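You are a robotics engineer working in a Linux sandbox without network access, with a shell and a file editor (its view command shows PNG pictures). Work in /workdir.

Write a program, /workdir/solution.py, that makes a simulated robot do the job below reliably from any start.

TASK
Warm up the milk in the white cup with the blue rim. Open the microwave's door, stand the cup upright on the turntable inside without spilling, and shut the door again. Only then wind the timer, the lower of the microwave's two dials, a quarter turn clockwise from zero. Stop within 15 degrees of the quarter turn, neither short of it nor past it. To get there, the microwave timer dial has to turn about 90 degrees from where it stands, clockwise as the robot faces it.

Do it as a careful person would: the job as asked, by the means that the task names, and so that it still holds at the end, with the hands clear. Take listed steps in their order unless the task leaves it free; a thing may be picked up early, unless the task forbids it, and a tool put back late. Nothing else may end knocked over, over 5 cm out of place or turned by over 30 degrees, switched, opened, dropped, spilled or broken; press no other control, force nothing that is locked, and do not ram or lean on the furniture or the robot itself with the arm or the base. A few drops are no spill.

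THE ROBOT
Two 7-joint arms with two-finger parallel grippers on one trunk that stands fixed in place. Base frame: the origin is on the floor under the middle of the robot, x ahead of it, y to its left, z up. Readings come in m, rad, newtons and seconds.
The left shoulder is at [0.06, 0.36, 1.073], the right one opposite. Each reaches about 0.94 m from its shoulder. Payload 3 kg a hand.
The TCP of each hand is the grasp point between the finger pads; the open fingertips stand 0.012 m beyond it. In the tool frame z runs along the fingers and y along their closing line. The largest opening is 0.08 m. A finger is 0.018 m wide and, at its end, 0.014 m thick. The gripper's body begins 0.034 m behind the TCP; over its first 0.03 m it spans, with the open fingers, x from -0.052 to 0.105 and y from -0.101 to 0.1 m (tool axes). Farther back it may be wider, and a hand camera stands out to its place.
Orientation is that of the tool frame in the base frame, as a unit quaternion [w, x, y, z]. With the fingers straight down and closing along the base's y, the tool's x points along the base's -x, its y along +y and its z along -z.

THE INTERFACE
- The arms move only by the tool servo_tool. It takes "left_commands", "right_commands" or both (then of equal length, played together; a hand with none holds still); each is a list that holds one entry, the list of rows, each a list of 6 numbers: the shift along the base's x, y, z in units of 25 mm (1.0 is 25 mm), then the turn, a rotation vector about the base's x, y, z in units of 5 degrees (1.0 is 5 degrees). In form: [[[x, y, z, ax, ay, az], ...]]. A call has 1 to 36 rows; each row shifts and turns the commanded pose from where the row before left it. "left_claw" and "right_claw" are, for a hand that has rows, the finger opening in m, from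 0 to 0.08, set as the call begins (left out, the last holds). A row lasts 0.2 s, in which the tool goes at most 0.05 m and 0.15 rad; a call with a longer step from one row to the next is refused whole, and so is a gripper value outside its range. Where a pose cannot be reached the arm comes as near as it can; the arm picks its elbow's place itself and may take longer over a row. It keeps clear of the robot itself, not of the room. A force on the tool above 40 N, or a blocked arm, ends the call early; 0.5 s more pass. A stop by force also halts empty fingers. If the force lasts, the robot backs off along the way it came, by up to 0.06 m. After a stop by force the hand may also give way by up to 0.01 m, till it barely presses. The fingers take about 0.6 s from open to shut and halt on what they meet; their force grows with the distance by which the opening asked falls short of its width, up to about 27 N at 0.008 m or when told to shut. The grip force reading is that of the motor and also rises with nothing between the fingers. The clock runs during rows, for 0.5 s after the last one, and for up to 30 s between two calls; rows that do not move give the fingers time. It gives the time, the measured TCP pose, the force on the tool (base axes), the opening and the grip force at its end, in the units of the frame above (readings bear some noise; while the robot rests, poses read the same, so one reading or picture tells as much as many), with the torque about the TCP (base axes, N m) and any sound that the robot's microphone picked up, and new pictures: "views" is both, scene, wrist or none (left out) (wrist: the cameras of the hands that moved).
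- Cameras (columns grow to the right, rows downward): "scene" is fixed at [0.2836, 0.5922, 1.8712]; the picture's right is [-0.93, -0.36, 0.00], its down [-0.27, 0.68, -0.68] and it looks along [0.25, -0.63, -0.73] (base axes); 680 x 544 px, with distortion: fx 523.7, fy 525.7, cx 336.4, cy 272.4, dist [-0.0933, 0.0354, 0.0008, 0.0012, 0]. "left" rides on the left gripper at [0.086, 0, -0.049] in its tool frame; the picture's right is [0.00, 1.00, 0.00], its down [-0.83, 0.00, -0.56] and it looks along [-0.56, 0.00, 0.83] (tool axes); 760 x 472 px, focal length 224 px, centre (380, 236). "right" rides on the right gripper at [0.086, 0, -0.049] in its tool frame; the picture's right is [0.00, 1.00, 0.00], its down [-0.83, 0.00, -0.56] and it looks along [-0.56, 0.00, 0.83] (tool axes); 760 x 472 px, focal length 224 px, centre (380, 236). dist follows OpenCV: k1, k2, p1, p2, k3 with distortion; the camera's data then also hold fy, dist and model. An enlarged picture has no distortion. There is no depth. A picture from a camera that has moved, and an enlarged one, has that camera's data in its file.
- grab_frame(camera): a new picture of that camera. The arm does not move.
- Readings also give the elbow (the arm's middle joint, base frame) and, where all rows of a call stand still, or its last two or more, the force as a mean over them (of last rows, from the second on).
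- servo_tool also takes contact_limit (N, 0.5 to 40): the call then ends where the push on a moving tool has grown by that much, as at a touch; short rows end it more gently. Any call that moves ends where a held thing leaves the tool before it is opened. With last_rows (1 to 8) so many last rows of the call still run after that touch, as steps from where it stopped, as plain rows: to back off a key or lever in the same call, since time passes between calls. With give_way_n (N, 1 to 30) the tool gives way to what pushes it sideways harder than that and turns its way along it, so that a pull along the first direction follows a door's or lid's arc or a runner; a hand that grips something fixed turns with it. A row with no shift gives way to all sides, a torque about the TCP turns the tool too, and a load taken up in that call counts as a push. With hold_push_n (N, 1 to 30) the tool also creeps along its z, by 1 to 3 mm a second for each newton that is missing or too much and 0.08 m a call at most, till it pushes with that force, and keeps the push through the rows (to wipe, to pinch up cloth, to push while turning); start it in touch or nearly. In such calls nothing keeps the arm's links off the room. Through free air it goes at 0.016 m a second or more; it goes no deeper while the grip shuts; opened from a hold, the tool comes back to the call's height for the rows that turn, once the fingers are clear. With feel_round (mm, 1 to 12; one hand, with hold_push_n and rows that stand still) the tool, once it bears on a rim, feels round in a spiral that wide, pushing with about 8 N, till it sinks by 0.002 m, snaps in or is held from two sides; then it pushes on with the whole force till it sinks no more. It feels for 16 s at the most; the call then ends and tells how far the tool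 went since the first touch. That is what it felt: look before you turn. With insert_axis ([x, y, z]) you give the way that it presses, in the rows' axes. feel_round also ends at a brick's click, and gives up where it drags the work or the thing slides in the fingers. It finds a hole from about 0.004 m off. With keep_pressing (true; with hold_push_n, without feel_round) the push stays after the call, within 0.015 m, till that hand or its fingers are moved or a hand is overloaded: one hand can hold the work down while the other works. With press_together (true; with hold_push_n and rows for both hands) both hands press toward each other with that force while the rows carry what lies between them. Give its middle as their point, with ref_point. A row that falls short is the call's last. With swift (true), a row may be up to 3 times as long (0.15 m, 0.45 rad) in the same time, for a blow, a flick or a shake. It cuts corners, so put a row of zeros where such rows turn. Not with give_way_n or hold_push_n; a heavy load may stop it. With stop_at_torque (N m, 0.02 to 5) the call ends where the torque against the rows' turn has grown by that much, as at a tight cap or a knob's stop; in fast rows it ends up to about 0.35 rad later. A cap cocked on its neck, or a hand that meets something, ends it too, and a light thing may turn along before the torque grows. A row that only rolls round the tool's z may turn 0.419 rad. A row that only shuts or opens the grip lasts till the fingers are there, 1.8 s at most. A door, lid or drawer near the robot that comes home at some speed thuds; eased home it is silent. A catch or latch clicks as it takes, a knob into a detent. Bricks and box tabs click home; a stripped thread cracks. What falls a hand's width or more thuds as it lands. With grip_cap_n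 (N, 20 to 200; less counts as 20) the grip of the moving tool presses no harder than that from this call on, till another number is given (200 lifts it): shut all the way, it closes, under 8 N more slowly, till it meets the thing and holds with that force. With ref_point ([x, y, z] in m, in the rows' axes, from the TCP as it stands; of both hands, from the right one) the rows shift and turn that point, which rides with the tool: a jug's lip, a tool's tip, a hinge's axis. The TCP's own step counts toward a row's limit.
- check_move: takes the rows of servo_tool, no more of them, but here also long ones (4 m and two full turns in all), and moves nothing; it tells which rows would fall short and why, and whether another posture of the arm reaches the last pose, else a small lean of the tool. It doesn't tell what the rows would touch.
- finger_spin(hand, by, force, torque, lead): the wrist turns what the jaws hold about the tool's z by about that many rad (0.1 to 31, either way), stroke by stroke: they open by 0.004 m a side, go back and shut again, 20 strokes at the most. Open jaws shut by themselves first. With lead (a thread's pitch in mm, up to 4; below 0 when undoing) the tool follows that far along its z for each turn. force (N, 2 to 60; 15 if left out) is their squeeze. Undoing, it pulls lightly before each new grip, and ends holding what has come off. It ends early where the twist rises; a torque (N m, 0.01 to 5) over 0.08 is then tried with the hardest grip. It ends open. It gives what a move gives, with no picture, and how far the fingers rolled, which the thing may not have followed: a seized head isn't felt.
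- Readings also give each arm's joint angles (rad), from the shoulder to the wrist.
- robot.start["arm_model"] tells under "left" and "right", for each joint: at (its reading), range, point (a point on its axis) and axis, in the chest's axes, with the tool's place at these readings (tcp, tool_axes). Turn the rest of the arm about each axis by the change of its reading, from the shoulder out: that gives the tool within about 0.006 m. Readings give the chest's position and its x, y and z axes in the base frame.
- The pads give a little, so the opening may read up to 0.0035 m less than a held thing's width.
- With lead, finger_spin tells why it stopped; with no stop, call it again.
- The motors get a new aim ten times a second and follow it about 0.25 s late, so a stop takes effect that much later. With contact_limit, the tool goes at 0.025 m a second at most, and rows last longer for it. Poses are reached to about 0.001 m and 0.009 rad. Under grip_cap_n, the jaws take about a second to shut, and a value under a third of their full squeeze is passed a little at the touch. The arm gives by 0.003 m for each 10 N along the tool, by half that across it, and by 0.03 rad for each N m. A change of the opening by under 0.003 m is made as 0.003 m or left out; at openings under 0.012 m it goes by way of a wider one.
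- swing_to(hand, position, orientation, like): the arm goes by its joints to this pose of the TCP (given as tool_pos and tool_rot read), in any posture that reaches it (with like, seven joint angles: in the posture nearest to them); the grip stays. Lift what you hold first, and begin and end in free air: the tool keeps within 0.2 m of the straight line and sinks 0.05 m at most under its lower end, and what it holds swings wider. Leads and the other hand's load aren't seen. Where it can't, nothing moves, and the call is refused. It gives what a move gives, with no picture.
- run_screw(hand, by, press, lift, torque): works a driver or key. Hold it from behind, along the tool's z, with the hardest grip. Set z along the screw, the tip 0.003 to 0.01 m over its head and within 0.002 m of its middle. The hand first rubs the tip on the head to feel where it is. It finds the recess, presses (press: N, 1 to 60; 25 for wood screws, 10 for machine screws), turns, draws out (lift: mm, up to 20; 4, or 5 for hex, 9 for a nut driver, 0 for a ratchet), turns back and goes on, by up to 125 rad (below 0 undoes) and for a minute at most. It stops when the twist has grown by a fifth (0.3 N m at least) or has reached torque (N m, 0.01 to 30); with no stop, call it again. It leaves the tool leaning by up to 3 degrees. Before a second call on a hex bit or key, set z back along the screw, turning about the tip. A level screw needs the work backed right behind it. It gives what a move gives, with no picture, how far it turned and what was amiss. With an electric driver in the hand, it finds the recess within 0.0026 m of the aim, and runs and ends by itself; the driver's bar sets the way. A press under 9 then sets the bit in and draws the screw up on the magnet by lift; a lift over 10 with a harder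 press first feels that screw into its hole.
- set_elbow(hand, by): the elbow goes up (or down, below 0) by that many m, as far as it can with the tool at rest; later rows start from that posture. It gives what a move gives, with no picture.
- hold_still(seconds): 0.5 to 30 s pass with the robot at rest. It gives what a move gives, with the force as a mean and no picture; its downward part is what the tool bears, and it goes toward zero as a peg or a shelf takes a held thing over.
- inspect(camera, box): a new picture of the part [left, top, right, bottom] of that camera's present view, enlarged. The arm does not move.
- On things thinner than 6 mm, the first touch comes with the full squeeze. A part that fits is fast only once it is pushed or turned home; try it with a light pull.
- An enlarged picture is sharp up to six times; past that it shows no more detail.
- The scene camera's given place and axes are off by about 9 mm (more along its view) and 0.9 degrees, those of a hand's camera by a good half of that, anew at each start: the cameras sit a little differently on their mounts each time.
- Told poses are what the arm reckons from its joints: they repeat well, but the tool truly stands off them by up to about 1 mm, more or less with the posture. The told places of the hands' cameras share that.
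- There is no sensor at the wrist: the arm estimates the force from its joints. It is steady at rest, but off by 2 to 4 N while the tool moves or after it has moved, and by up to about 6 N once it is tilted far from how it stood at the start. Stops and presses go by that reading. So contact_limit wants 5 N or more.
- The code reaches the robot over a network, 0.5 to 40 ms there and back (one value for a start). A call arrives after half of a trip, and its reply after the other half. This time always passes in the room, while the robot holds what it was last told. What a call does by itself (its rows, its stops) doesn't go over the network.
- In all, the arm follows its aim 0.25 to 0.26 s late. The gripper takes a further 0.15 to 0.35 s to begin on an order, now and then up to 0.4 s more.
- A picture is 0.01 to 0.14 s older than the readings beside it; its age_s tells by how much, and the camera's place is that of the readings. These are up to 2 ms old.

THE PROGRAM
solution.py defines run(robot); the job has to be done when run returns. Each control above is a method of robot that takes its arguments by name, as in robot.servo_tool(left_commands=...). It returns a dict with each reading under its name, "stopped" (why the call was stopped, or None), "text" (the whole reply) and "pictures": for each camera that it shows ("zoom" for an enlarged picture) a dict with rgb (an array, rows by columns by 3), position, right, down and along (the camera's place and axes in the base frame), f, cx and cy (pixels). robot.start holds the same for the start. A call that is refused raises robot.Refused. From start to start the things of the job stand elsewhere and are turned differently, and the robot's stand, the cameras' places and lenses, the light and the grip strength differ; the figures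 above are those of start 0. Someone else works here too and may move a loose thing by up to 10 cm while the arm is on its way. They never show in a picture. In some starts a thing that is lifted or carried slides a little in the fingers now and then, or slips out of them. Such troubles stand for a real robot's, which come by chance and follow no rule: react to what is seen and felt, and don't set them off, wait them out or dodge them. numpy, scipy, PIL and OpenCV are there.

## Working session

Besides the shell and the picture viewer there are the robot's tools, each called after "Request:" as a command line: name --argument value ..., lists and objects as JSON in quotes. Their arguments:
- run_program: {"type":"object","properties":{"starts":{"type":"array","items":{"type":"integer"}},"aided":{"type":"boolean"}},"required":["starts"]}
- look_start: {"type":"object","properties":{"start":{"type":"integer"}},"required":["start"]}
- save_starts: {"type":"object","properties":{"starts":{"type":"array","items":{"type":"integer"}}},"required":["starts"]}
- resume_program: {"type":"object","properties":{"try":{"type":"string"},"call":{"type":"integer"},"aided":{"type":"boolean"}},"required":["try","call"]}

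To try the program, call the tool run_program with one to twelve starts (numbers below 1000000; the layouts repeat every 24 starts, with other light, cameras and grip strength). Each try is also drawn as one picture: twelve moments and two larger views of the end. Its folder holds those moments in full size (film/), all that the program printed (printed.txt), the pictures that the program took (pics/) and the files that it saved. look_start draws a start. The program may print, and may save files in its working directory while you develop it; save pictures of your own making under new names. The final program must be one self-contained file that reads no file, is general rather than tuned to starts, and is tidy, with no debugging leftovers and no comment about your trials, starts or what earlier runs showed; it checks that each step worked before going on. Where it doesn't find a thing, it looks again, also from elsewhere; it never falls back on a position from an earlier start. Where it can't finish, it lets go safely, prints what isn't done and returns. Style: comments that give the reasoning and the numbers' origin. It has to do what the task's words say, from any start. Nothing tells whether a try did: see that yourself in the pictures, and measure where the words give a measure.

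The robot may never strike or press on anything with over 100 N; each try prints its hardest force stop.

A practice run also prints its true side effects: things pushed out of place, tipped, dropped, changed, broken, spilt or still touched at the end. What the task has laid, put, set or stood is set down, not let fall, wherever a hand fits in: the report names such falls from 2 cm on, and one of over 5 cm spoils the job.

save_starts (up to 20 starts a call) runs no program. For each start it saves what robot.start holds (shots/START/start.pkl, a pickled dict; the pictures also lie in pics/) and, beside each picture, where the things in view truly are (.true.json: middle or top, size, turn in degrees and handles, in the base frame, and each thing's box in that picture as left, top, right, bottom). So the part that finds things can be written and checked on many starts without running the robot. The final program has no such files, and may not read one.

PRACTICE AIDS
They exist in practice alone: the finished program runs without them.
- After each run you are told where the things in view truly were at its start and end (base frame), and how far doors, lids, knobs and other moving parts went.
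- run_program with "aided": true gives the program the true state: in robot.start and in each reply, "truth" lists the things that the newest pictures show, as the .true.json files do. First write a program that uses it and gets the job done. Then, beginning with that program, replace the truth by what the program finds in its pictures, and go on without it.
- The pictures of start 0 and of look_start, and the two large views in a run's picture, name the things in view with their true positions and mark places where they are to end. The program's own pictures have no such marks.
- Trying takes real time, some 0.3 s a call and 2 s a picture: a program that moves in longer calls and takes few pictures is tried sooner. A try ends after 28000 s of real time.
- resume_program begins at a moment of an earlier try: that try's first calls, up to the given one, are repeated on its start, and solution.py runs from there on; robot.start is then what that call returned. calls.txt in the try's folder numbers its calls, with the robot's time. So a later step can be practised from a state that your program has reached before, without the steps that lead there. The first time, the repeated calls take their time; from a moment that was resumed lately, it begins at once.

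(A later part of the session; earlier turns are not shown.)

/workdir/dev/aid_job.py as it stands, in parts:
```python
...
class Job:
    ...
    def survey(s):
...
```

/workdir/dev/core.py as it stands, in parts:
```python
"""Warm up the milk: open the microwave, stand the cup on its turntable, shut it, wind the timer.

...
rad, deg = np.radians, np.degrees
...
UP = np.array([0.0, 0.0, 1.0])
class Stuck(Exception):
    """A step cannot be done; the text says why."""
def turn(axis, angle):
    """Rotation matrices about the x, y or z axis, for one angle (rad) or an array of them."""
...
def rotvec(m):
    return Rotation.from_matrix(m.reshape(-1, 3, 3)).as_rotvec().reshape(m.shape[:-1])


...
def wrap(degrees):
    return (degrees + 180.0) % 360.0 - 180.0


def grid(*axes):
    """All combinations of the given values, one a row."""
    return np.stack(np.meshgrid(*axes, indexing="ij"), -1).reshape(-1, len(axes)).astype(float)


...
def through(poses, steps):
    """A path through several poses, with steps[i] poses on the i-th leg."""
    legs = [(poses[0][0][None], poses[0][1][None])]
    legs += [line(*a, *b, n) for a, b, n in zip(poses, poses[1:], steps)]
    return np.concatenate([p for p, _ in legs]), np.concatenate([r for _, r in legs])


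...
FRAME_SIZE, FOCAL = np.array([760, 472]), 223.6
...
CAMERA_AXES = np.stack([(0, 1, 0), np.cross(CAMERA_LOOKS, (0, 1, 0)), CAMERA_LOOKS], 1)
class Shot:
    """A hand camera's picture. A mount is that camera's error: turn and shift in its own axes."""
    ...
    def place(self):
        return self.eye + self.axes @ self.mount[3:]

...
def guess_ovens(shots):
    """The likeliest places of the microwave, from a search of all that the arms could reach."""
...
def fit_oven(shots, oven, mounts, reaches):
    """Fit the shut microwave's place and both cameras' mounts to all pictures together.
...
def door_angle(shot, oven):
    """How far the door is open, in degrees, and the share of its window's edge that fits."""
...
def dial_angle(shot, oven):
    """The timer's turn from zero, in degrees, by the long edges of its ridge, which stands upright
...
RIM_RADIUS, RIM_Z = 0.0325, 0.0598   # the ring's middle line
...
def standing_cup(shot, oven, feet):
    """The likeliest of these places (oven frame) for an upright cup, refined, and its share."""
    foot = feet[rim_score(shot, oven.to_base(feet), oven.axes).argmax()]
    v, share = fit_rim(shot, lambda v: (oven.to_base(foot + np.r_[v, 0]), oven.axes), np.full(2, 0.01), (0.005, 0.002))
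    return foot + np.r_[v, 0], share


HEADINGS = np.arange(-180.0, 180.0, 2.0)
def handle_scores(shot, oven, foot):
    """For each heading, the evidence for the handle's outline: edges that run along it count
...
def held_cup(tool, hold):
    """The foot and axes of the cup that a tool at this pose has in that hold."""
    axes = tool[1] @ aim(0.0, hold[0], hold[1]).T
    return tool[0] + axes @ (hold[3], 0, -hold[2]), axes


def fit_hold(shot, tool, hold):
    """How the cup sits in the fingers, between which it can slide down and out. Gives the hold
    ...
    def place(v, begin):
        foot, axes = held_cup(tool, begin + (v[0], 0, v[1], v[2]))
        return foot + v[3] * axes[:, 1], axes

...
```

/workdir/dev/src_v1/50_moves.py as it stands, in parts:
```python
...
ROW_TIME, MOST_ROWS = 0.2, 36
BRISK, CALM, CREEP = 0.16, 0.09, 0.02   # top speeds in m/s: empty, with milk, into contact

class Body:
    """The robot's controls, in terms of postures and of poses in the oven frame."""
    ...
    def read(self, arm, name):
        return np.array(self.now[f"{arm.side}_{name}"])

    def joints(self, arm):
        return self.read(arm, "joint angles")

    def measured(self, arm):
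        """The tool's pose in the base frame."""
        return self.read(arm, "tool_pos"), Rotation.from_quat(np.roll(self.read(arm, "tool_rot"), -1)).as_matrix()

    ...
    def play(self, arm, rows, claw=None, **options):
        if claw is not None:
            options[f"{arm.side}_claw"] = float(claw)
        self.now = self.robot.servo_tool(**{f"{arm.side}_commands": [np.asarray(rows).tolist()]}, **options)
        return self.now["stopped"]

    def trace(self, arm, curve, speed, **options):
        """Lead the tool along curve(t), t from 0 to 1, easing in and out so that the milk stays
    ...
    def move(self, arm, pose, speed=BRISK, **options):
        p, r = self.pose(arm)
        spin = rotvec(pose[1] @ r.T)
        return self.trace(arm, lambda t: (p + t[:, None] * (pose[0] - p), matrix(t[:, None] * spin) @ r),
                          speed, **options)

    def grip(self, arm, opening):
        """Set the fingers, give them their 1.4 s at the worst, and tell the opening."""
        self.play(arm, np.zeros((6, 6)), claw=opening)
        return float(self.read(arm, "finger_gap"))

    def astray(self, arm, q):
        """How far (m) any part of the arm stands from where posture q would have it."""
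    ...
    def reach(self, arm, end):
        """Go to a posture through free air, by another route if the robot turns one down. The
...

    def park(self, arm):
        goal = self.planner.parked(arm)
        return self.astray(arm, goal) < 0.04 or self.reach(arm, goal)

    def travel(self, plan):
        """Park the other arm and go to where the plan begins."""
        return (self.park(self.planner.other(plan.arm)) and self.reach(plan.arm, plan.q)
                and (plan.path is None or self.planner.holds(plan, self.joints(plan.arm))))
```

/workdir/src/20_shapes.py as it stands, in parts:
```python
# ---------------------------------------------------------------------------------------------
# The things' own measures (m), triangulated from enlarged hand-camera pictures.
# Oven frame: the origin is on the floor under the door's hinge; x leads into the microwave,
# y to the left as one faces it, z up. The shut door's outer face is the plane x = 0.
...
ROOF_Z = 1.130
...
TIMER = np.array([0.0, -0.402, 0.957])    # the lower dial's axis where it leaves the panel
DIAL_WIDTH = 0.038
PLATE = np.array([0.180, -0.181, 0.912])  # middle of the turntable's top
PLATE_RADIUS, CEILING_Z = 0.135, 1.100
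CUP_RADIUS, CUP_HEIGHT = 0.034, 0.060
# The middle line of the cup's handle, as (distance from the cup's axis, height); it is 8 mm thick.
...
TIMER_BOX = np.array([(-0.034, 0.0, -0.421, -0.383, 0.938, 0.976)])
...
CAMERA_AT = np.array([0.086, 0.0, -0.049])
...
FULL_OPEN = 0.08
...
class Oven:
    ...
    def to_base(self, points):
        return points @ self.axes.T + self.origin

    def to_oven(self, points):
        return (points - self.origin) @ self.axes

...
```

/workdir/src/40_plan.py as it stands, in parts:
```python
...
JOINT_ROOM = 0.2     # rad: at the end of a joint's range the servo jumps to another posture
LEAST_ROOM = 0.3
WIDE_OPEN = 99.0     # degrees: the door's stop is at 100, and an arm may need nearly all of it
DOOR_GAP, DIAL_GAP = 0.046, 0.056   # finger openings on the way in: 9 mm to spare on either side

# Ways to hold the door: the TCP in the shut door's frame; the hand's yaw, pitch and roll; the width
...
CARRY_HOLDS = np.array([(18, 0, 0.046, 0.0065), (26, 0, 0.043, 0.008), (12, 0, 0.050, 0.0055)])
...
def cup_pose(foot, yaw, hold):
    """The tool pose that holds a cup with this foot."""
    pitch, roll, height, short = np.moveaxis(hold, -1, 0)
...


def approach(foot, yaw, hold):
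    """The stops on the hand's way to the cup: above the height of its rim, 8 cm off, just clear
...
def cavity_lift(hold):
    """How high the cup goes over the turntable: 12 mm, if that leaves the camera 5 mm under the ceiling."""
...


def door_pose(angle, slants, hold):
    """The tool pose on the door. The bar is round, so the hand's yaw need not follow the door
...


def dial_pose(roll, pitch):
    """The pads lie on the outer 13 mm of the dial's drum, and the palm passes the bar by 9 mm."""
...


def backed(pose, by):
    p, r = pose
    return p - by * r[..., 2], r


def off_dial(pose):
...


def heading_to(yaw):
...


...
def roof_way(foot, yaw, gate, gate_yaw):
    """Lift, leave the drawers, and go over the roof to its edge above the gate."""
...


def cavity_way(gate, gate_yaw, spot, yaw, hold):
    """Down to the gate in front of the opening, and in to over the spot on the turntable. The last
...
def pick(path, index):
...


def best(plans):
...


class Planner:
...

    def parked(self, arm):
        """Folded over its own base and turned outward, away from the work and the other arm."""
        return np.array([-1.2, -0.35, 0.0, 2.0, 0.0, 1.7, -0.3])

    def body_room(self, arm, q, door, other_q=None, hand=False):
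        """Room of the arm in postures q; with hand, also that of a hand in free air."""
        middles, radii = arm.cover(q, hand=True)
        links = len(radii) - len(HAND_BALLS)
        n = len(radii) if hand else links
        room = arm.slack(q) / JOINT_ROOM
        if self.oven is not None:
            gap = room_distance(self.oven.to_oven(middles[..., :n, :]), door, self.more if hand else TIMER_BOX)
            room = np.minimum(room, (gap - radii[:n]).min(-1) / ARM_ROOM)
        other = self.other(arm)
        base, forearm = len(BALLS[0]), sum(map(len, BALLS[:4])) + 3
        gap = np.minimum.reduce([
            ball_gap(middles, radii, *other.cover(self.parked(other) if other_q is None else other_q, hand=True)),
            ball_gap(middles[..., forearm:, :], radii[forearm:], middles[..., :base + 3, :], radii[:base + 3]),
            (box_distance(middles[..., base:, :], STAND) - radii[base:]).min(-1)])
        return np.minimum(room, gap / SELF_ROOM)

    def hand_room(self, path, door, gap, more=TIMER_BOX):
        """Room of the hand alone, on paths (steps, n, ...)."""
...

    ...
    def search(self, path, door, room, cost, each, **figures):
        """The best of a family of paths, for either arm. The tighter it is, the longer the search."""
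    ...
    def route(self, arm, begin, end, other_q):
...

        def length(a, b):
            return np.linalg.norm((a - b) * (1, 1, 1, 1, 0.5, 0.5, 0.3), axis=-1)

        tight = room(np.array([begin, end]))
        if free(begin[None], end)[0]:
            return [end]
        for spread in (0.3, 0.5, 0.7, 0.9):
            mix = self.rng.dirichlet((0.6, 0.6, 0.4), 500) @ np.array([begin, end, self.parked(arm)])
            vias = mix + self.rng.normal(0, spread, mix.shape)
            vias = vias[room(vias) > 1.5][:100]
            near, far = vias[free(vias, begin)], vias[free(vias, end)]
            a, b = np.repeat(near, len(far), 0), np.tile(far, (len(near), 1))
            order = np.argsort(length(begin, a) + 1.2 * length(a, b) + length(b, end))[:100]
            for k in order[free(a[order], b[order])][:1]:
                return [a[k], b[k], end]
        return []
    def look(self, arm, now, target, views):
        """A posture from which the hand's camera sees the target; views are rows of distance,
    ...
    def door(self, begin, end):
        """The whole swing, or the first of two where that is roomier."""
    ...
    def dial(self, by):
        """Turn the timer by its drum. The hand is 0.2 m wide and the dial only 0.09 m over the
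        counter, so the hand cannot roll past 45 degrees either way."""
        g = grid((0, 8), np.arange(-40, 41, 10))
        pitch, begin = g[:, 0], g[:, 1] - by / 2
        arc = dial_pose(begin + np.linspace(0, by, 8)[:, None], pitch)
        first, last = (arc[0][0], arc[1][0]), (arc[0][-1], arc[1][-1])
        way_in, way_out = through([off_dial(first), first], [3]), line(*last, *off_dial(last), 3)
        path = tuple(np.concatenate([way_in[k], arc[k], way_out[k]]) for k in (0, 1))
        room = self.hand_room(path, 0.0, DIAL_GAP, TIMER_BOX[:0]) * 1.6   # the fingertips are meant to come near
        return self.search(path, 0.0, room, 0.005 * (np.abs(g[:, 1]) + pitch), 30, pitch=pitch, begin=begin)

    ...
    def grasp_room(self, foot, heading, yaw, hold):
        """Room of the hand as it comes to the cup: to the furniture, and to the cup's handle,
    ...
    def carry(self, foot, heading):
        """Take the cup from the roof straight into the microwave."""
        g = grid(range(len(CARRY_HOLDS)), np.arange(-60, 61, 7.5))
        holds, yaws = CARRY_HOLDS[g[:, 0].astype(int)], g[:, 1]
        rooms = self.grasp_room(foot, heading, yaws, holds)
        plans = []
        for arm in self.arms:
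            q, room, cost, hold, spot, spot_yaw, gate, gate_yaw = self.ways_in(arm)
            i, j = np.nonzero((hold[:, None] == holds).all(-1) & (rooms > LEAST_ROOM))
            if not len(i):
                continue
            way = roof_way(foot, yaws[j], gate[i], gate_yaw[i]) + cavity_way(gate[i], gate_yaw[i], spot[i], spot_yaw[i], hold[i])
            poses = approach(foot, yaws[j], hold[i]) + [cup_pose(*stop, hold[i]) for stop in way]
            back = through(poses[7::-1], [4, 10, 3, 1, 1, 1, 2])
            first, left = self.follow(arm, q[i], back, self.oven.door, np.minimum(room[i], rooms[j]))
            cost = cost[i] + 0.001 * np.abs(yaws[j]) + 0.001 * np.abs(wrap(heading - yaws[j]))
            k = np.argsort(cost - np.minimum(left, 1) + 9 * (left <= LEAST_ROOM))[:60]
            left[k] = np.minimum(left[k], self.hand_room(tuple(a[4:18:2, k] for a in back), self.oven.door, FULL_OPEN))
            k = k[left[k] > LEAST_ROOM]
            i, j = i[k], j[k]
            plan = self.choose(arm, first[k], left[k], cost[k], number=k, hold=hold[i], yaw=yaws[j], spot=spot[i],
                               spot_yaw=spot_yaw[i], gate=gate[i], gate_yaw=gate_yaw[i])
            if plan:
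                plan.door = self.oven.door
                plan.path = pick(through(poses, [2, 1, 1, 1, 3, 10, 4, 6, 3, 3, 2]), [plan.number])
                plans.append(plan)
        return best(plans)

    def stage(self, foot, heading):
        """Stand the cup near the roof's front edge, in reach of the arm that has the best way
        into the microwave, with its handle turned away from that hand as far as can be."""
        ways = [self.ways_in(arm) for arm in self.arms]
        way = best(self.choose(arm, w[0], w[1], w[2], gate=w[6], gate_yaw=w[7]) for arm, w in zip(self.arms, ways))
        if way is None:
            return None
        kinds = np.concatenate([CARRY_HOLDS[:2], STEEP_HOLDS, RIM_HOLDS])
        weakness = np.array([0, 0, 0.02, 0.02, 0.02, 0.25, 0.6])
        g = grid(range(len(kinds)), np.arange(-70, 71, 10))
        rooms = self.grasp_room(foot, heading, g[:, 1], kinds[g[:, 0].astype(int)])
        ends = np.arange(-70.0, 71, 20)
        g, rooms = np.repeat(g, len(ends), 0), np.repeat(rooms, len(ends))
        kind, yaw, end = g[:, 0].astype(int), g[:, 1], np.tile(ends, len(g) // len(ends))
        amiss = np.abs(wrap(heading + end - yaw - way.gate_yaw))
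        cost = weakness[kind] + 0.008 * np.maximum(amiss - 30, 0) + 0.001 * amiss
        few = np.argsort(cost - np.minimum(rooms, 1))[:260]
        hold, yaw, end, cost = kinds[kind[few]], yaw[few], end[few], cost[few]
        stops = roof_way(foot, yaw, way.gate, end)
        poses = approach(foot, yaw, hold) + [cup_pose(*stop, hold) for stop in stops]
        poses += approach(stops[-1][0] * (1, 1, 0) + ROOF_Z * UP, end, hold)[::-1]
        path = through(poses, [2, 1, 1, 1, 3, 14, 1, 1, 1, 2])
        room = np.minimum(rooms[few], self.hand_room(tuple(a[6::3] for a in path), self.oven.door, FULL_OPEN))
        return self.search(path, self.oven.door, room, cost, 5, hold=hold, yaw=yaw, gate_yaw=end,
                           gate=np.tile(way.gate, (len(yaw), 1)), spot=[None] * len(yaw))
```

```bash
cd /workdir; python - <<'EOF'
p='src/40_plan.py'; s=open(p).read()
old=s[s.index("            if plan:\n                plan.door = self.oven.door\n                plan.path = pick(through(poses"):s.index("        return best(plans)")]
new='''            if plan:
                plan.door = self.oven.door
                plan.path = pick(through(poses, [2, 1, 1, 1, 3, 10, 4, 6, 3, 3, 2]), [plan.number])
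                plan.way = (roof_way(foot, plan.yaw, plan.gate, plan.gate_yaw)
                            + cavity_way(plan.gate, plan.gate_yaw, plan.spot, plan.spot_yaw, plan.hold))
                plans.append(plan)
'''
s=s.replace(old,new)
i=s.index("        return self.search(path, self.oven.door, room, cost, 5, hold=hold, yaw=yaw, gate_yaw=end,")
s=s[:i]+'''        plan = self.search(path, self.oven.door, room, cost, 5, hold=hold, yaw=yaw, end=end)
        if plan:
            plan.way = roof_way(foot, plan.yaw, way.gate, plan.end)
        return plan

    def onward(self, foot, heading):
        """Take a cup that has come to stand in the doorway straight on to the turntable."""
        g = grid(range(len(CARRY_HOLDS)), np.arange(-45, 46, 7.5), (0.025, 0.045, 0.065))
        hold, yaw = CARRY_HOLDS[g[:, 0].astype(int)], g[:, 1]
        spot = foot + g[:, 2:] * heading_to(yaw)
        off = np.linalg.norm(spot - PLATE, axis=1)
        lift = cavity_lift(hold)[:, None] * UP
        stops = [cup_pose(foot + lift, yaw, hold), cup_pose(spot + lift, yaw, hold)]
        path = through(approach(foot, yaw, hold) + stops, [2, 1, 1, 1, 3])
        room = np.minimum(self.grasp_room(foot, heading, yaw, hold), self.hand_room(path, self.oven.door, FULL_OPEN) * 1.2)
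        plan = self.search(path, self.oven.door, room * (off < ON_PLATE - 0.005), 5 * off, 10, hold=hold, yaw=yaw, spot=spot)
        if plan:
            plan.way = [(foot, plan.yaw), (plan.spot, plan.yaw)]
        return plan

    def cup(self, foot, heading, untouched):
        """The next thing to do with a cup that stands here. Where the straight way in is tight,
        it is worth standing the cup in a better place first, but only once."""
        if foot[2] < CEILING_Z:
            return self.onward(foot, heading)
        plan = self.carry(foot, heading)
        if plan is None or untouched and plan.room < 0.8:
            return self.stage(foot, heading) or plan
        return plan


'''
open(p,'w').write(s)
p='src/20_shapes.py'; s=open(p).read()
s=s.replace("PLATE_RADIUS, CEILING_Z = 0.135, 1.100\n","ON_PLATE = 0.09                           # this near its middle a cup is 1 cm inside its 0.135 m radius\nCEILING_Z, COUNTER_Z = 1.100, 0.865\n")
open(p,'w').write(s)
EOF
grep -n "PLATE_RADIUS" src/*.py
cat > src/70_job.py <<'EOF'
# ---------------------------------------------------------------------------------------------
# The job.
# ---------------------------------------------------------------------------------------------
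FRONT = grid((0, 0.1), (-0.46, 0), (0.87, ROOF_Z))          # corners of what to enlarge on
ROUND_CUP = grid((-0.06, 0.06), (-0.06, 0.06), (0, CUP_HEIGHT))
ROUND_DIAL = TIMER + grid((-0.034, 0), (-0.035, 0.035), (-0.035, 0.035))
# Places for the cup's foot, 3 mm apart: half the width of its blue rim.
ROOF_FEET = grid(np.arange(0, 0.34, 0.003), np.arange(-0.47, 0.02, 0.003), [ROOF_Z])
CAVITY_FEET = grid(np.arange(0.03, 0.3, 0.003), np.arange(-0.3, -0.06, 0.003), [PLATE[2]])
NEARBY = grid(*[np.arange(-0.03, 0.031, 0.003)] * 2, [0])
EDGE = 2          # the number of the stop at the roof's edge on the cup's way
STROKE = 52.0     # degrees: the most that the hand turns the timer in one hold
# The timer runs back by 0.3 degrees a second, so it loses about 2 degrees between two holds and
# about 4 while the hand is taken away at the end.
STROKE_LOSS, WOUND = 2.0, 94.0


class Job:
    def __init__(self, robot):
        self.robot = robot
        self.planner = Planner(robot.start)
        self.body = Body(robot, self.planner)
        self.arms = self.planner.arms
        self.mounts = [np.zeros(6), np.zeros(6)]
        self.survey = []   # pictures of the shut microwave

    @property
    def oven(self):
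        return self.planner.oven

    # Looking.
    def shot(self, arm, points=None):
        """A picture from this hand's camera; with points (oven frame), enlarged on them."""
        if points is None:
            picture = self.robot.grab_frame(camera=arm.side)["pictures"][arm.side]
        else:
            p, r = self.body.measured(arm)
            local = ((self.oven.to_base(points) - p) @ r - CAMERA_AT) @ CAMERA_AXES
            parts = 0.5 + FOCAL * local[:, :2] / np.maximum(local[:, 2:], 0.01) / FRAME_SIZE
            low, high = np.clip(parts.min(0) - 0.02, 0, 1), np.clip(parts.max(0) + 0.02, 0, 1)
            half = max((high - low).max() / 2, 1 / 12)   # sharp up to six times
            middle = np.clip((low + high) / 2, half, 1 - half)
            box = np.round([(middle - half) * FRAME_SIZE, (middle + half) * FRAME_SIZE])
            picture = self.robot.inspect(camera=arm.side, box=box.astype(int).ravel().tolist())["pictures"]["zoom"]
        return Shot(picture, self.body.gap(arm), self.mounts[self.arms.index(arm)])

    def view(self, arms, target, views, earlier):
        """Take one of these arms to where its camera sees the target, from a side as far as may
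        be from the earlier yaws, to which the new one is added. Gives the arm, if it got there."""
        apart = np.abs(views[:, 1:2] - earlier).min(1, initial=45)
        cost = views[:, 0] + 0.002 * np.abs(views[:, 1]) - 0.004 * views[:, 2] - 0.01 * apart
        plan = best(self.planner.look(arm, self.body.joints(arm), target, np.c_[views, cost]) for arm in arms)
        if plan is None:
            return None
        earlier.append(plan.view[1])
        return plan.arm if self.body.travel(plan) else None

    def ready(self, make_plan, what):
        """Plan a step and go to where it begins; anew, if the arm ends in a posture that won't do."""
        for _ in range(4):
            plan = make_plan()
            if plan and self.body.travel(plan):
                return plan
        raise Stuck(f"neither arm has a clear way to {what}")

    # The microwave's place.
    def refit(self):
        self.planner.oven, shares = fit_oven(self.survey, self.oven, self.mounts, (0.02, 0.008, 0.003, 0.002))
        return shares

    def sight_oven(self):
        """Find the microwave without moving through the room: the hands only turn where they are."""
        wide = []
        for turned in (0, 7, -14):   # in units of 5 degrees
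            for arm in self.arms:
                if turned:
                    self.body.play(arm, np.tile((0, 0, 0, 0, 0, turned / 14), (14, 1)))
                wide.append(self.shot(arm))
            for self.planner.oven in guess_ovens(wide):
                self.mounts[0][:] = self.mounts[1][:] = 0
                self.survey = [self.shot(arm, FRONT) for arm in self.arms]
                if self.refit().max() > 0.5:
                    return
        self.planner.oven = None
        raise Stuck("the microwave is not in sight")

    def find_oven(self):
        """Two views from each hand, one of them aslant, tell the microwave's place from the
        errors of the cameras' mounts."""
        self.sight_oven()
        above = grid((0.3, 0.38, 0.46), np.arange(-45, 46, 15), (30, 40), [0])
        aslant = grid((0.3, 0.38, 0.46), np.arange(-50, 51, 10), (15, 25), (-60, 0, 60))
        for arm in self.arms:
            yaws, good = [], 0
            for views in (above, aslant) * 2:
                if good < 2 and self.view([arm], np.array([0.0, -0.22, 1.03]), views, yaws):
                    self.survey.append(self.shot(arm, FRONT))
                    good += self.refit()[-1] > 0.5
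        if (self.refit() > 0.5).sum() < 3:
            raise Stuck("the microwave is not seen well enough to work on it")

    # The door and the timer.
    def seize(self, arm, pose, width):
        """Feel the way to a part of the microwave and shut the fingers on it."""
        return (self.body.move(arm, pose, CREEP, contact_limit=10)
                and abs(self.body.grip(arm, 0) - width) < 0.005)

    def see_door(self, arm, doubt):
        """Believe the picture where it shows the door more than doubt degrees from the reckoning."""
        angle, share = door_angle(self.shot(arm), self.oven)
        if share > 0.4 and abs(angle - self.oven.door) > doubt:
            self.oven.door = max(angle, 0.0)
        return share > 0.4

    def swing_door(self, end):
        """One hold on the door, which may take it only part of the way. Tells if its latch clicked."""
        plan = self.ready(lambda: self.planner.door(self.oven.door, end), "the door")
        arm, begin, clicked = plan.arm, self.oven.door, False

        def swing(a, b, speed):
            return self.body.trace(arm, lambda t: door_pose(a + t * (b - a), plan.slants, plan.hold), speed)

        if begin == 0:   # this near view of the window is the best one for the hand that is to grip
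            self.survey.append(self.shot(arm))
            self.refit()
        self.body.grip(arm, DOOR_GAP)
        if self.seize(arm, door_pose(np.float64(begin), plan.slants, plan.hold), plan.hold[6]):
            # The last 4 degrees are eased home, and 0.4 more (2 mm) make sure of the latch.
            turning = min(begin, 4.0) if plan.end == 0 else plan.end
            if swing(begin, turning, 0.12) and plan.end == 0:
                swing(turning, -0.4, CREEP)
                clicked = "click" in self.body.now["text"]
            if abs(self.body.gap(arm) - plan.hold[6]) < 0.005:
                p = self.body.pose(arm)[0]
                self.oven.door = max(wrap(deg(np.arctan2(plan.hold[1], plan.hold[0]) - np.arctan2(p[1], p[0]))), 0.0)
        self.body.grip(arm, DOOR_GAP)
        self.body.move(arm, backed(self.body.pose(arm), 0.08), CALM)
        self.see_door(arm, 3)
        self.body.grip(arm, FULL_OPEN)
        return clicked

    def open_door(self):
        for _ in range(5):
            self.swing_door(WIDE_OPEN)
            if self.oven.door > WIDE_OPEN - 3:
                return
        raise Stuck("the door does not open wide")

    def shut_door(self):
        views, yaws = grid((0.3, 0.38), np.arange(-60, 61, 15), (25, 40), [0]), []
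        for _ in range(5):
            clicked = self.swing_door(0.0)
            if self.oven.door < 3 and not clicked:   # a door ajar shows best from the side
                arm = self.view(self.arms, np.array([0.0, -0.17, 1.0]), views, yaws)
                clicked = arm and self.see_door(arm, 0)
            if clicked and self.oven.door < 1:
                self.oven.door = 0.0
                return
            self.oven.door = max(self.oven.door, 0.1)
        raise Stuck("the door does not latch")

    def read_timer(self, plan, reckoned):
        """The timer's turn by eye; where the light hides its ridge, with the camera rolled aside."""
        for roll in (None, STROKE / 2, 0.0):
            if roll is not None:
                self.body.move(plan.arm, off_dial(dial_pose(plan.begin + roll, plan.pitch)))
            angle, contrast = dial_angle(self.shot(plan.arm, ROUND_DIAL), self.oven)
            if contrast > 1.7:
                return angle
        return reckoned

    def wind_timer(self):
        plan = self.ready(lambda: self.planner.dial(STROKE), "the timer")
        arm, angle = plan.arm, 0.0
        self.body.grip(arm, DIAL_GAP)
        for _ in range(6):
            angle = self.read_timer(plan, angle)
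            missing = WOUND - angle
            if abs(missing) < 6:
                return
            by = missing / np.ceil(abs(missing) / (STROKE - STROKE_LOSS)) + STROKE_LOSS
            begin = plan.begin + (STROKE - by) / 2
            first = dial_pose(begin, plan.pitch)
            if self.body.move(arm, off_dial(first)) and self.seize(arm, first, DIAL_WIDTH):
                self.body.trace(arm, lambda t: dial_pose(begin + by * t, plan.pitch), CALM)
                angle += deg(rotvec(self.body.pose(arm)[1] @ first[1].T)[0]) - STROKE_LOSS
            self.body.grip(arm, DIAL_GAP)
            self.body.move(arm, off_dial(self.body.pose(arm)), CALM)
        raise Stuck(f"the timer stands at about {angle:.0f} degrees")

    # The cup.
    def see_cup(self, arm, feet):
        """The cup's foot among these places, first roughly and then enlarged; its share; the picture."""
        foot, _ = standing_cup(self.shot(arm, feet + CUP_HEIGHT * UP), self.oven, feet)
        shot = self.shot(arm, foot + ROUND_CUP)
        return *standing_cup(shot, self.oven, foot + NEARBY), shot

    def find_cup(self, places):
        """Look from one side after another till two pictures agree on where the cup stands.
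        Gives its foot and the heading of its handle."""
        for feet in places:
            target, distances = feet.mean(0) * (0.7, 1, 1), (0.3, 0.36)
            yaws, sightings = [], []
            for _ in range(4):
                views = grid(distances, np.arange(-60, 61, 15), (18, 26, 34, 42), [0])
                arm = self.view(self.arms, target + 0.04 * UP, views, yaws)
                foot, share, shot = self.see_cup(arm, feet) if arm else (None, 0, None)
                if share > 0.4:
                    scores = handle_scores(shot, self.oven, foot)
                    for other, more in sightings:
                        if np.linalg.norm(foot - other) < 0.008:
                            return (foot + other) / 2, HEADINGS[(scores + more).argmax()]
                    sightings.append((foot, scores))
                    target, distances = foot, (0.2, 0.26, 0.32)
        raise Stuck("the cup is not seen standing on the microwave or in it")

    def still_there(self, arm, foot):
        """Whether the cup stands where it was found. The open fingers have 6 mm to spare on either
        side; along the line of sight a flat view tells less, and one from under the rim nothing."""
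        shot = self.shot(arm, foot + ROUND_CUP)
        sight = foot + RIM_Z * UP - self.oven.to_oven(shot.place())
        slope = -sight[2] / np.linalg.norm(sight)
        seen, share = standing_cup(shot, self.oven, foot + NEARBY)
        along, across, _ = np.abs((seen - foot) @ turn("z", np.arctan2(sight[1], sight[0])))
        return slope < 0.07 or share > 0.25 and across < 0.006 and along < max(0.007, 0.003 / slope)

    def take(self, plan, foot, trail):
        """Close in on the cup, looking at each stop whether someone has moved it, and grip it."""
        for pose in approach(foot, plan.yaw, plan.hold):
            arrived = self.body.move(plan.arm, pose, CALM)
            if not (arrived and self.still_there(plan.arm, foot)):
                return False
            trail.append(pose)
        return abs(self.body.grip(plan.arm, 0) - 2 * RIM_RADIUS) < 0.005

    def has_cup(self, arm):
        return self.body.gap(arm) > CUP_RADIUS

    def carry(self, plan, trail, fussy):
        """Lead the cup along its way, watching how it sits in the fingers, and give its last hold.
        If the arm is hindered, or the cup slides so far that it no longer fits in, it goes back to
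        the roof's edge; while fussy, also for any slide or tilt before it has left the roof."""
        def watch():
            return fit_hold(self.shot(arm), self.body.measured(arm), first + slide)

        def lead(foot, yaw):
            hold = plan.hold + slide
            inside = foot[2] < CEILING_Z
            if inside:
                foot = np.r_[foot[:2], PLATE[2] + cavity_lift(hold)]
            pose = cup_pose(foot, yaw, hold)
            arrived = self.body.move(arm, pose, GENTLE if inside and foot[0] > 0 else CALM)
            if not inside:
                trail.clear()
            if arrived or not inside:
                trail.append(pose)
            return arrived

        arm, first, slide = plan.arm, plan.hold, np.zeros(4)
        first, _ = watch()   # slides count from here, which cancels the error of the camera's mount
        for k, stop in enumerate(plan.way):
            arrived = lead(*stop)
            if not self.has_cup(arm):
                break
            seen, share = watch()
            if share > 0.4:
                slide = seen - first
            loose = share <= 0.4 or np.abs(slide).max() > 0.005
            jammed = stop[0][0] < 0 and cavity_lift(plan.hold + slide) < 0.003
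            if not arrived or jammed or fussy and loose and k <= EDGE + 1 and stop[0][2] > CEILING_Z:
                all(lead(*back) for back in plan.way[EDGE:k][::-1])
                break
        return plan.hold + slide

    def set_down(self, arm, hold):
        """Lower the cup till it is felt to stand, or to 3 mm under where it should."""
        for _ in range(2):
            p, r = self.body.pose(arm)
            foot, _ = held_cup((p, r), hold)
            level = COUNTER_Z if foot[0] < 0.02 else ROOF_Z if foot[2] > CEILING_Z else PLATE[2]
            if foot[2] > level + 0.002:
                self.body.move(arm, (p + (level - 0.003 - foot[2]) * UP, r), 0.006, contact_limit=5)
        self.body.grip(arm, FULL_OPEN)

    def handle_cup(self, plan, foot, fussy):
        """Take the cup along one plan's way and bring the empty hand back into free air.
        Tells whether the cup was seen on the turntable meanwhile, and whether it went low."""
        arm, trail = plan.arm, []
        if self.take(plan, foot, trail):
            hold = self.carry(plan, trail, fussy)
            if self.has_cup(arm):
                self.set_down(arm, hold)
            foot, axes = held_cup(self.body.pose(arm), hold)
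            if foot[2] > CEILING_Z:
                trail = approach(foot, deg(np.arctan2(axes[1, 0], axes[0, 0])), hold)[:3]
        else:
            self.body.grip(arm, FULL_OPEN)
        placed = False
        for pose in trail[::-1]:
            self.body.move(arm, pose, CALM)
            if foot[2] < CEILING_Z and pose[0][2] < CEILING_Z and pose[0][0] < foot[0] - 0.045 and not placed:
                seen, share, _ = self.see_cup(arm, CAVITY_FEET)
                placed = share > 0.4 and np.linalg.norm(seen - PLATE) < ON_PLATE
        if self.body.gap(arm) < FULL_OPEN - 0.003:
            self.body.grip(arm, FULL_OPEN)
        return placed, foot[2] < CEILING_Z

    def put_cup_in(self):
        """Rounds of finding the cup and moving it; a slip or a helpful hand only costs one more."""
        places, taken = (ROOF_FEET, CAVITY_FEET), 0
        for _ in range(10):
            foot, heading = self.find_cup(places)
            if np.linalg.norm(foot - PLATE) < ON_PLATE:
                break
            plan = self.ready(lambda: self.planner.cup(foot, heading, untouched=not taken), "the cup")
            placed, low = self.handle_cup(plan, foot, fussy=taken < 4)
            if placed:
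                break
            places, taken = (CAVITY_FEET, ROOF_FEET) if low else (ROOF_FEET, CAVITY_FEET), taken + 1
        else:
            raise Stuck("the cup does not get onto the turntable")
        self.planner.more = TIMER_BOX

    def withdraw(self):
        return all([self.body.park(arm) for arm in sorted(self.arms, key=self.body.from_park, reverse=True)])


def run(robot):
    job = Job(robot)
    steps = [("find the microwave", job.find_oven), ("open the door", job.open_door),
             ("stand the cup on the turntable", job.put_cup_in), ("shut the door", job.shut_door),
             ("wind the timer", job.wind_timer)]
    try:
        while steps:
            steps[0][1]()
            steps.pop(0)
    except Stuck as why:   # every step lets go of what it holds before it gives up
        print(f"Stopped: {why}. Not done: {', '.join(name for name, _ in steps)}.")
    if job.oven and not job.withdraw():
        print("The hands are empty, but an arm could not be folded away.")
    if not steps:
        print("The milk is in the microwave, the door is shut and the timer is wound.")
EOF
python - <<'EOF'
p='/workdir/src/50_moves.py'; s=open(p).read()
s=s.replace("BRISK, CALM, CREEP = 0.16, 0.09, 0.02   # top speeds in m/s: empty, with milk, into contact",
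"# Top speeds in m/s: in free air, with milk or near things, inside the microwave, into contact.\nBRISK, CALM, GENTLE, CREEP = 0.16, 0.09, 0.06, 0.025")
s=s.replace('''    def measured(self, arm):''','''    def gap(self, arm):
        return float(self.read(arm, "finger_gap"))

    def measured(self, arm):''')
s=s.replace('''        return float(self.read(arm, "finger_gap"))

    def astray''','''        return self.gap(arm)

    def astray''')
s=s.replace('''    def park(self, arm):
        goal = self.planner.parked(arm)
        return self.astray(arm, goal) < 0.04 or self.reach(arm, goal)
''','''    def from_park(self, arm):
        return self.astray(arm, PARKED)

    def park(self, arm):
        return self.from_park(arm) < 0.04 or self.reach(arm, PARKED)
''')
s=s.rstrip('\n')+'\n\n\n'
open(p,'w').write(s)
p='/workdir/src/40_plan.py'; s=open(p).read()
i=s.index("    def parked(self, arm):"); j=s.index("    def body_room")
s=s[:i]+s[j:]
s=s.replace("self.parked(other)","PARKED").replace("self.parked(arm)","PARKED")
s=s.replace("LEAST_ROOM = 0.3\n","LEAST_ROOM = 0.3\n# An idle arm is folded over its own base and turned outward, away from the work and the other arm.\nPARKED = np.array([-1.2, -0.35, 0.0, 2.0, 0.0, 1.7, -0.3])\n")
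open(p,'w').write(s)
import glob
for f in sorted(glob.glob('/workdir/src/*.py'))[1:-1]:
    s=open(f).read().rstrip('\n')+'\n\n\n'; open(f,'w').write(s)
EOF
grep -n "parked" src/*.py dev/t*.py
```

```text
dev/t4.py:6:      ball_gap(m,r,*o.cover(P.parked(o),True))/SELF_ROOM,ball_gap(m[...,fore:,:],r[fore:],m[...,:base+3,:],r[:base+3])/SELF_ROOM,(box_distance(m[...,base:,:],STAND)-r[base:]).min(-1)/SELF_ROOM],-1)
```

Request:
run_program --starts '[0,15]' --aided true

```text
start 0: the program ran to its end; ended at 436 s after 284 calls; force stops 0; side effects: none; picture: runs/011_start0/film.png
truly, at the start (base frame, m): microwave door middle [0.706, 0.046, 1.001], turned to 0.0 degrees (shut 0.0, open 100.0); coffee cup middle [0.762, -0.054, 1.16], turned -172.0 degrees; microwave timer dial middle [0.678, -0.184, 0.957], turned to 0.0 degrees (shut 0.0, open 300.0); microwave power dial middle [0.678, -0.184, 1.054], turned to 180.0 degrees (shut 0.0, open 180.0)
truly, at the end (base frame, m): microwave door middle [0.706, 0.046, 1.001], turned to 0.0 degrees (shut 0.0, open 100.0); coffee cup middle [0.877, 0.054, 0.942], turned 67.0 degrees; microwave timer dial middle [0.678, -0.184, 0.957], turned to 88.3 degrees (shut 0.0, open 300.0)
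truly, parts that move: microwave door turns from 0 (shut) to 100 (open) degrees: 0 at the start, 0 to 99.4 on the way, 0 at the end; microwave timer dial turns from 0 (shut) to 300 (open) degrees: 0 at the start, 0 to 91.9 on the way, 88.3 at the end; microwave power dial turns from 0 (shut) to 180 (open) degrees: 180 at the start, 180 to 180 on the way, 180 at the end; caraway drawer slides from 0 (shut) to 117 (open) mm: 0 at the start, 0 to 0 on the way, 0 at the end; nutmeg drawer slides from 0 (shut) to 117 (open) mm: 0 at the start, 0 to 0 on the way, 0 at the end; ginger drawer slides from 0 (shut) to 117 (open) mm: 0 at the start, 0 to 0 on the way, 0 at the end; paprika drawer slides from 0 (shut) to 117 (open) mm: 0 at the start, 0 to 0 on the way, 0 at the end; cloves drawer slides from 0 (shut) to 117 (open) mm: 0 at the start, 0 to 0 on the way, 0 at the end
The milk is in the microwave, the door is shut and the timer is wound.

start 15: the program ran to its end; ended at 318 s after 186 calls; force stops 0; side effects: none; picture: runs/011_start15/film.png
truly, at the start (base frame, m): microwave door middle [0.679, 0.249, 1.001], turned to 0.0 degrees (shut 0.0, open 100.0); coffee cup middle [0.803, 0.353, 1.16], turned 149.0 degrees; microwave timer dial middle [0.822, 0.067, 0.957], turned to 0.0 degrees (shut 0.0, open 300.0)
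truly, at the end (base frame, m): microwave door middle [0.679, 0.249, 1.001], turned to 0.0 degrees (shut 0.0, open 100.0); coffee cup middle [0.788, 0.316, 0.942], turned -176.0 degrees; microwave timer dial middle [0.822, 0.067, 0.957], turned to 89.3 degrees (shut 0.0, open 300.0); hand brush middle [0.353, 0.862, 0.924], turned -135.0 degrees; poker middle [0.287, 0.947, 0.893], turned -132.0 degrees
truly, parts that move: microwave door turns from 0 (shut) to 100 (open) degrees: 0 at the start, 0 to 99.1 on the way, 0 at the end; microwave timer dial turns from 0 (shut) to 300 (open) degrees: 0 at the start, 0 to 92.3 on the way, 89.3 at the end; microwave power dial turns from 0 (shut) to 180 (open) degrees: 180 at the start, 180 to 180 on the way, 180 at the end; caraway drawer slides from 0 (shut) to 117 (open) mm: 0 at the start, 0 to 0 on the way, 0 at the end; ginger drawer slides from 0 (shut) to 117 (open) mm: 0 at the start, 0 to 0 on the way, 0 at the end; pepper drawer slides from 0 (shut) to 117 (open) mm: 0 at the start, 0 to 0 on the way, 0 at the end; fennel drawer slides from 0 (shut) to 117 (open) mm: 0 at the start, 0 to 0 on the way, 0 at the end; nutmeg drawer slides from 0 (shut) to 117 (open) mm: 0 at the start, 0 to 0 on the way, 0 at the end
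      HOP FAILED 0.061 right [ 0.88   0.019 -1.018  1.965  1.096  1.141  0.641] [-0.0186  0.0107 -0.1096  1.9643  1.0799  1.1299  0.6478] None
   dial seen 91.0 contrast 11.33 true 91.4
      reach right  t 318.4 [-1.152 -0.351 -0.038  2.    -0.01   1.7   -0.288] astray 0.005 cpu 0.0
The milk is in the microwave, the door is shut and the timer is wound.
```

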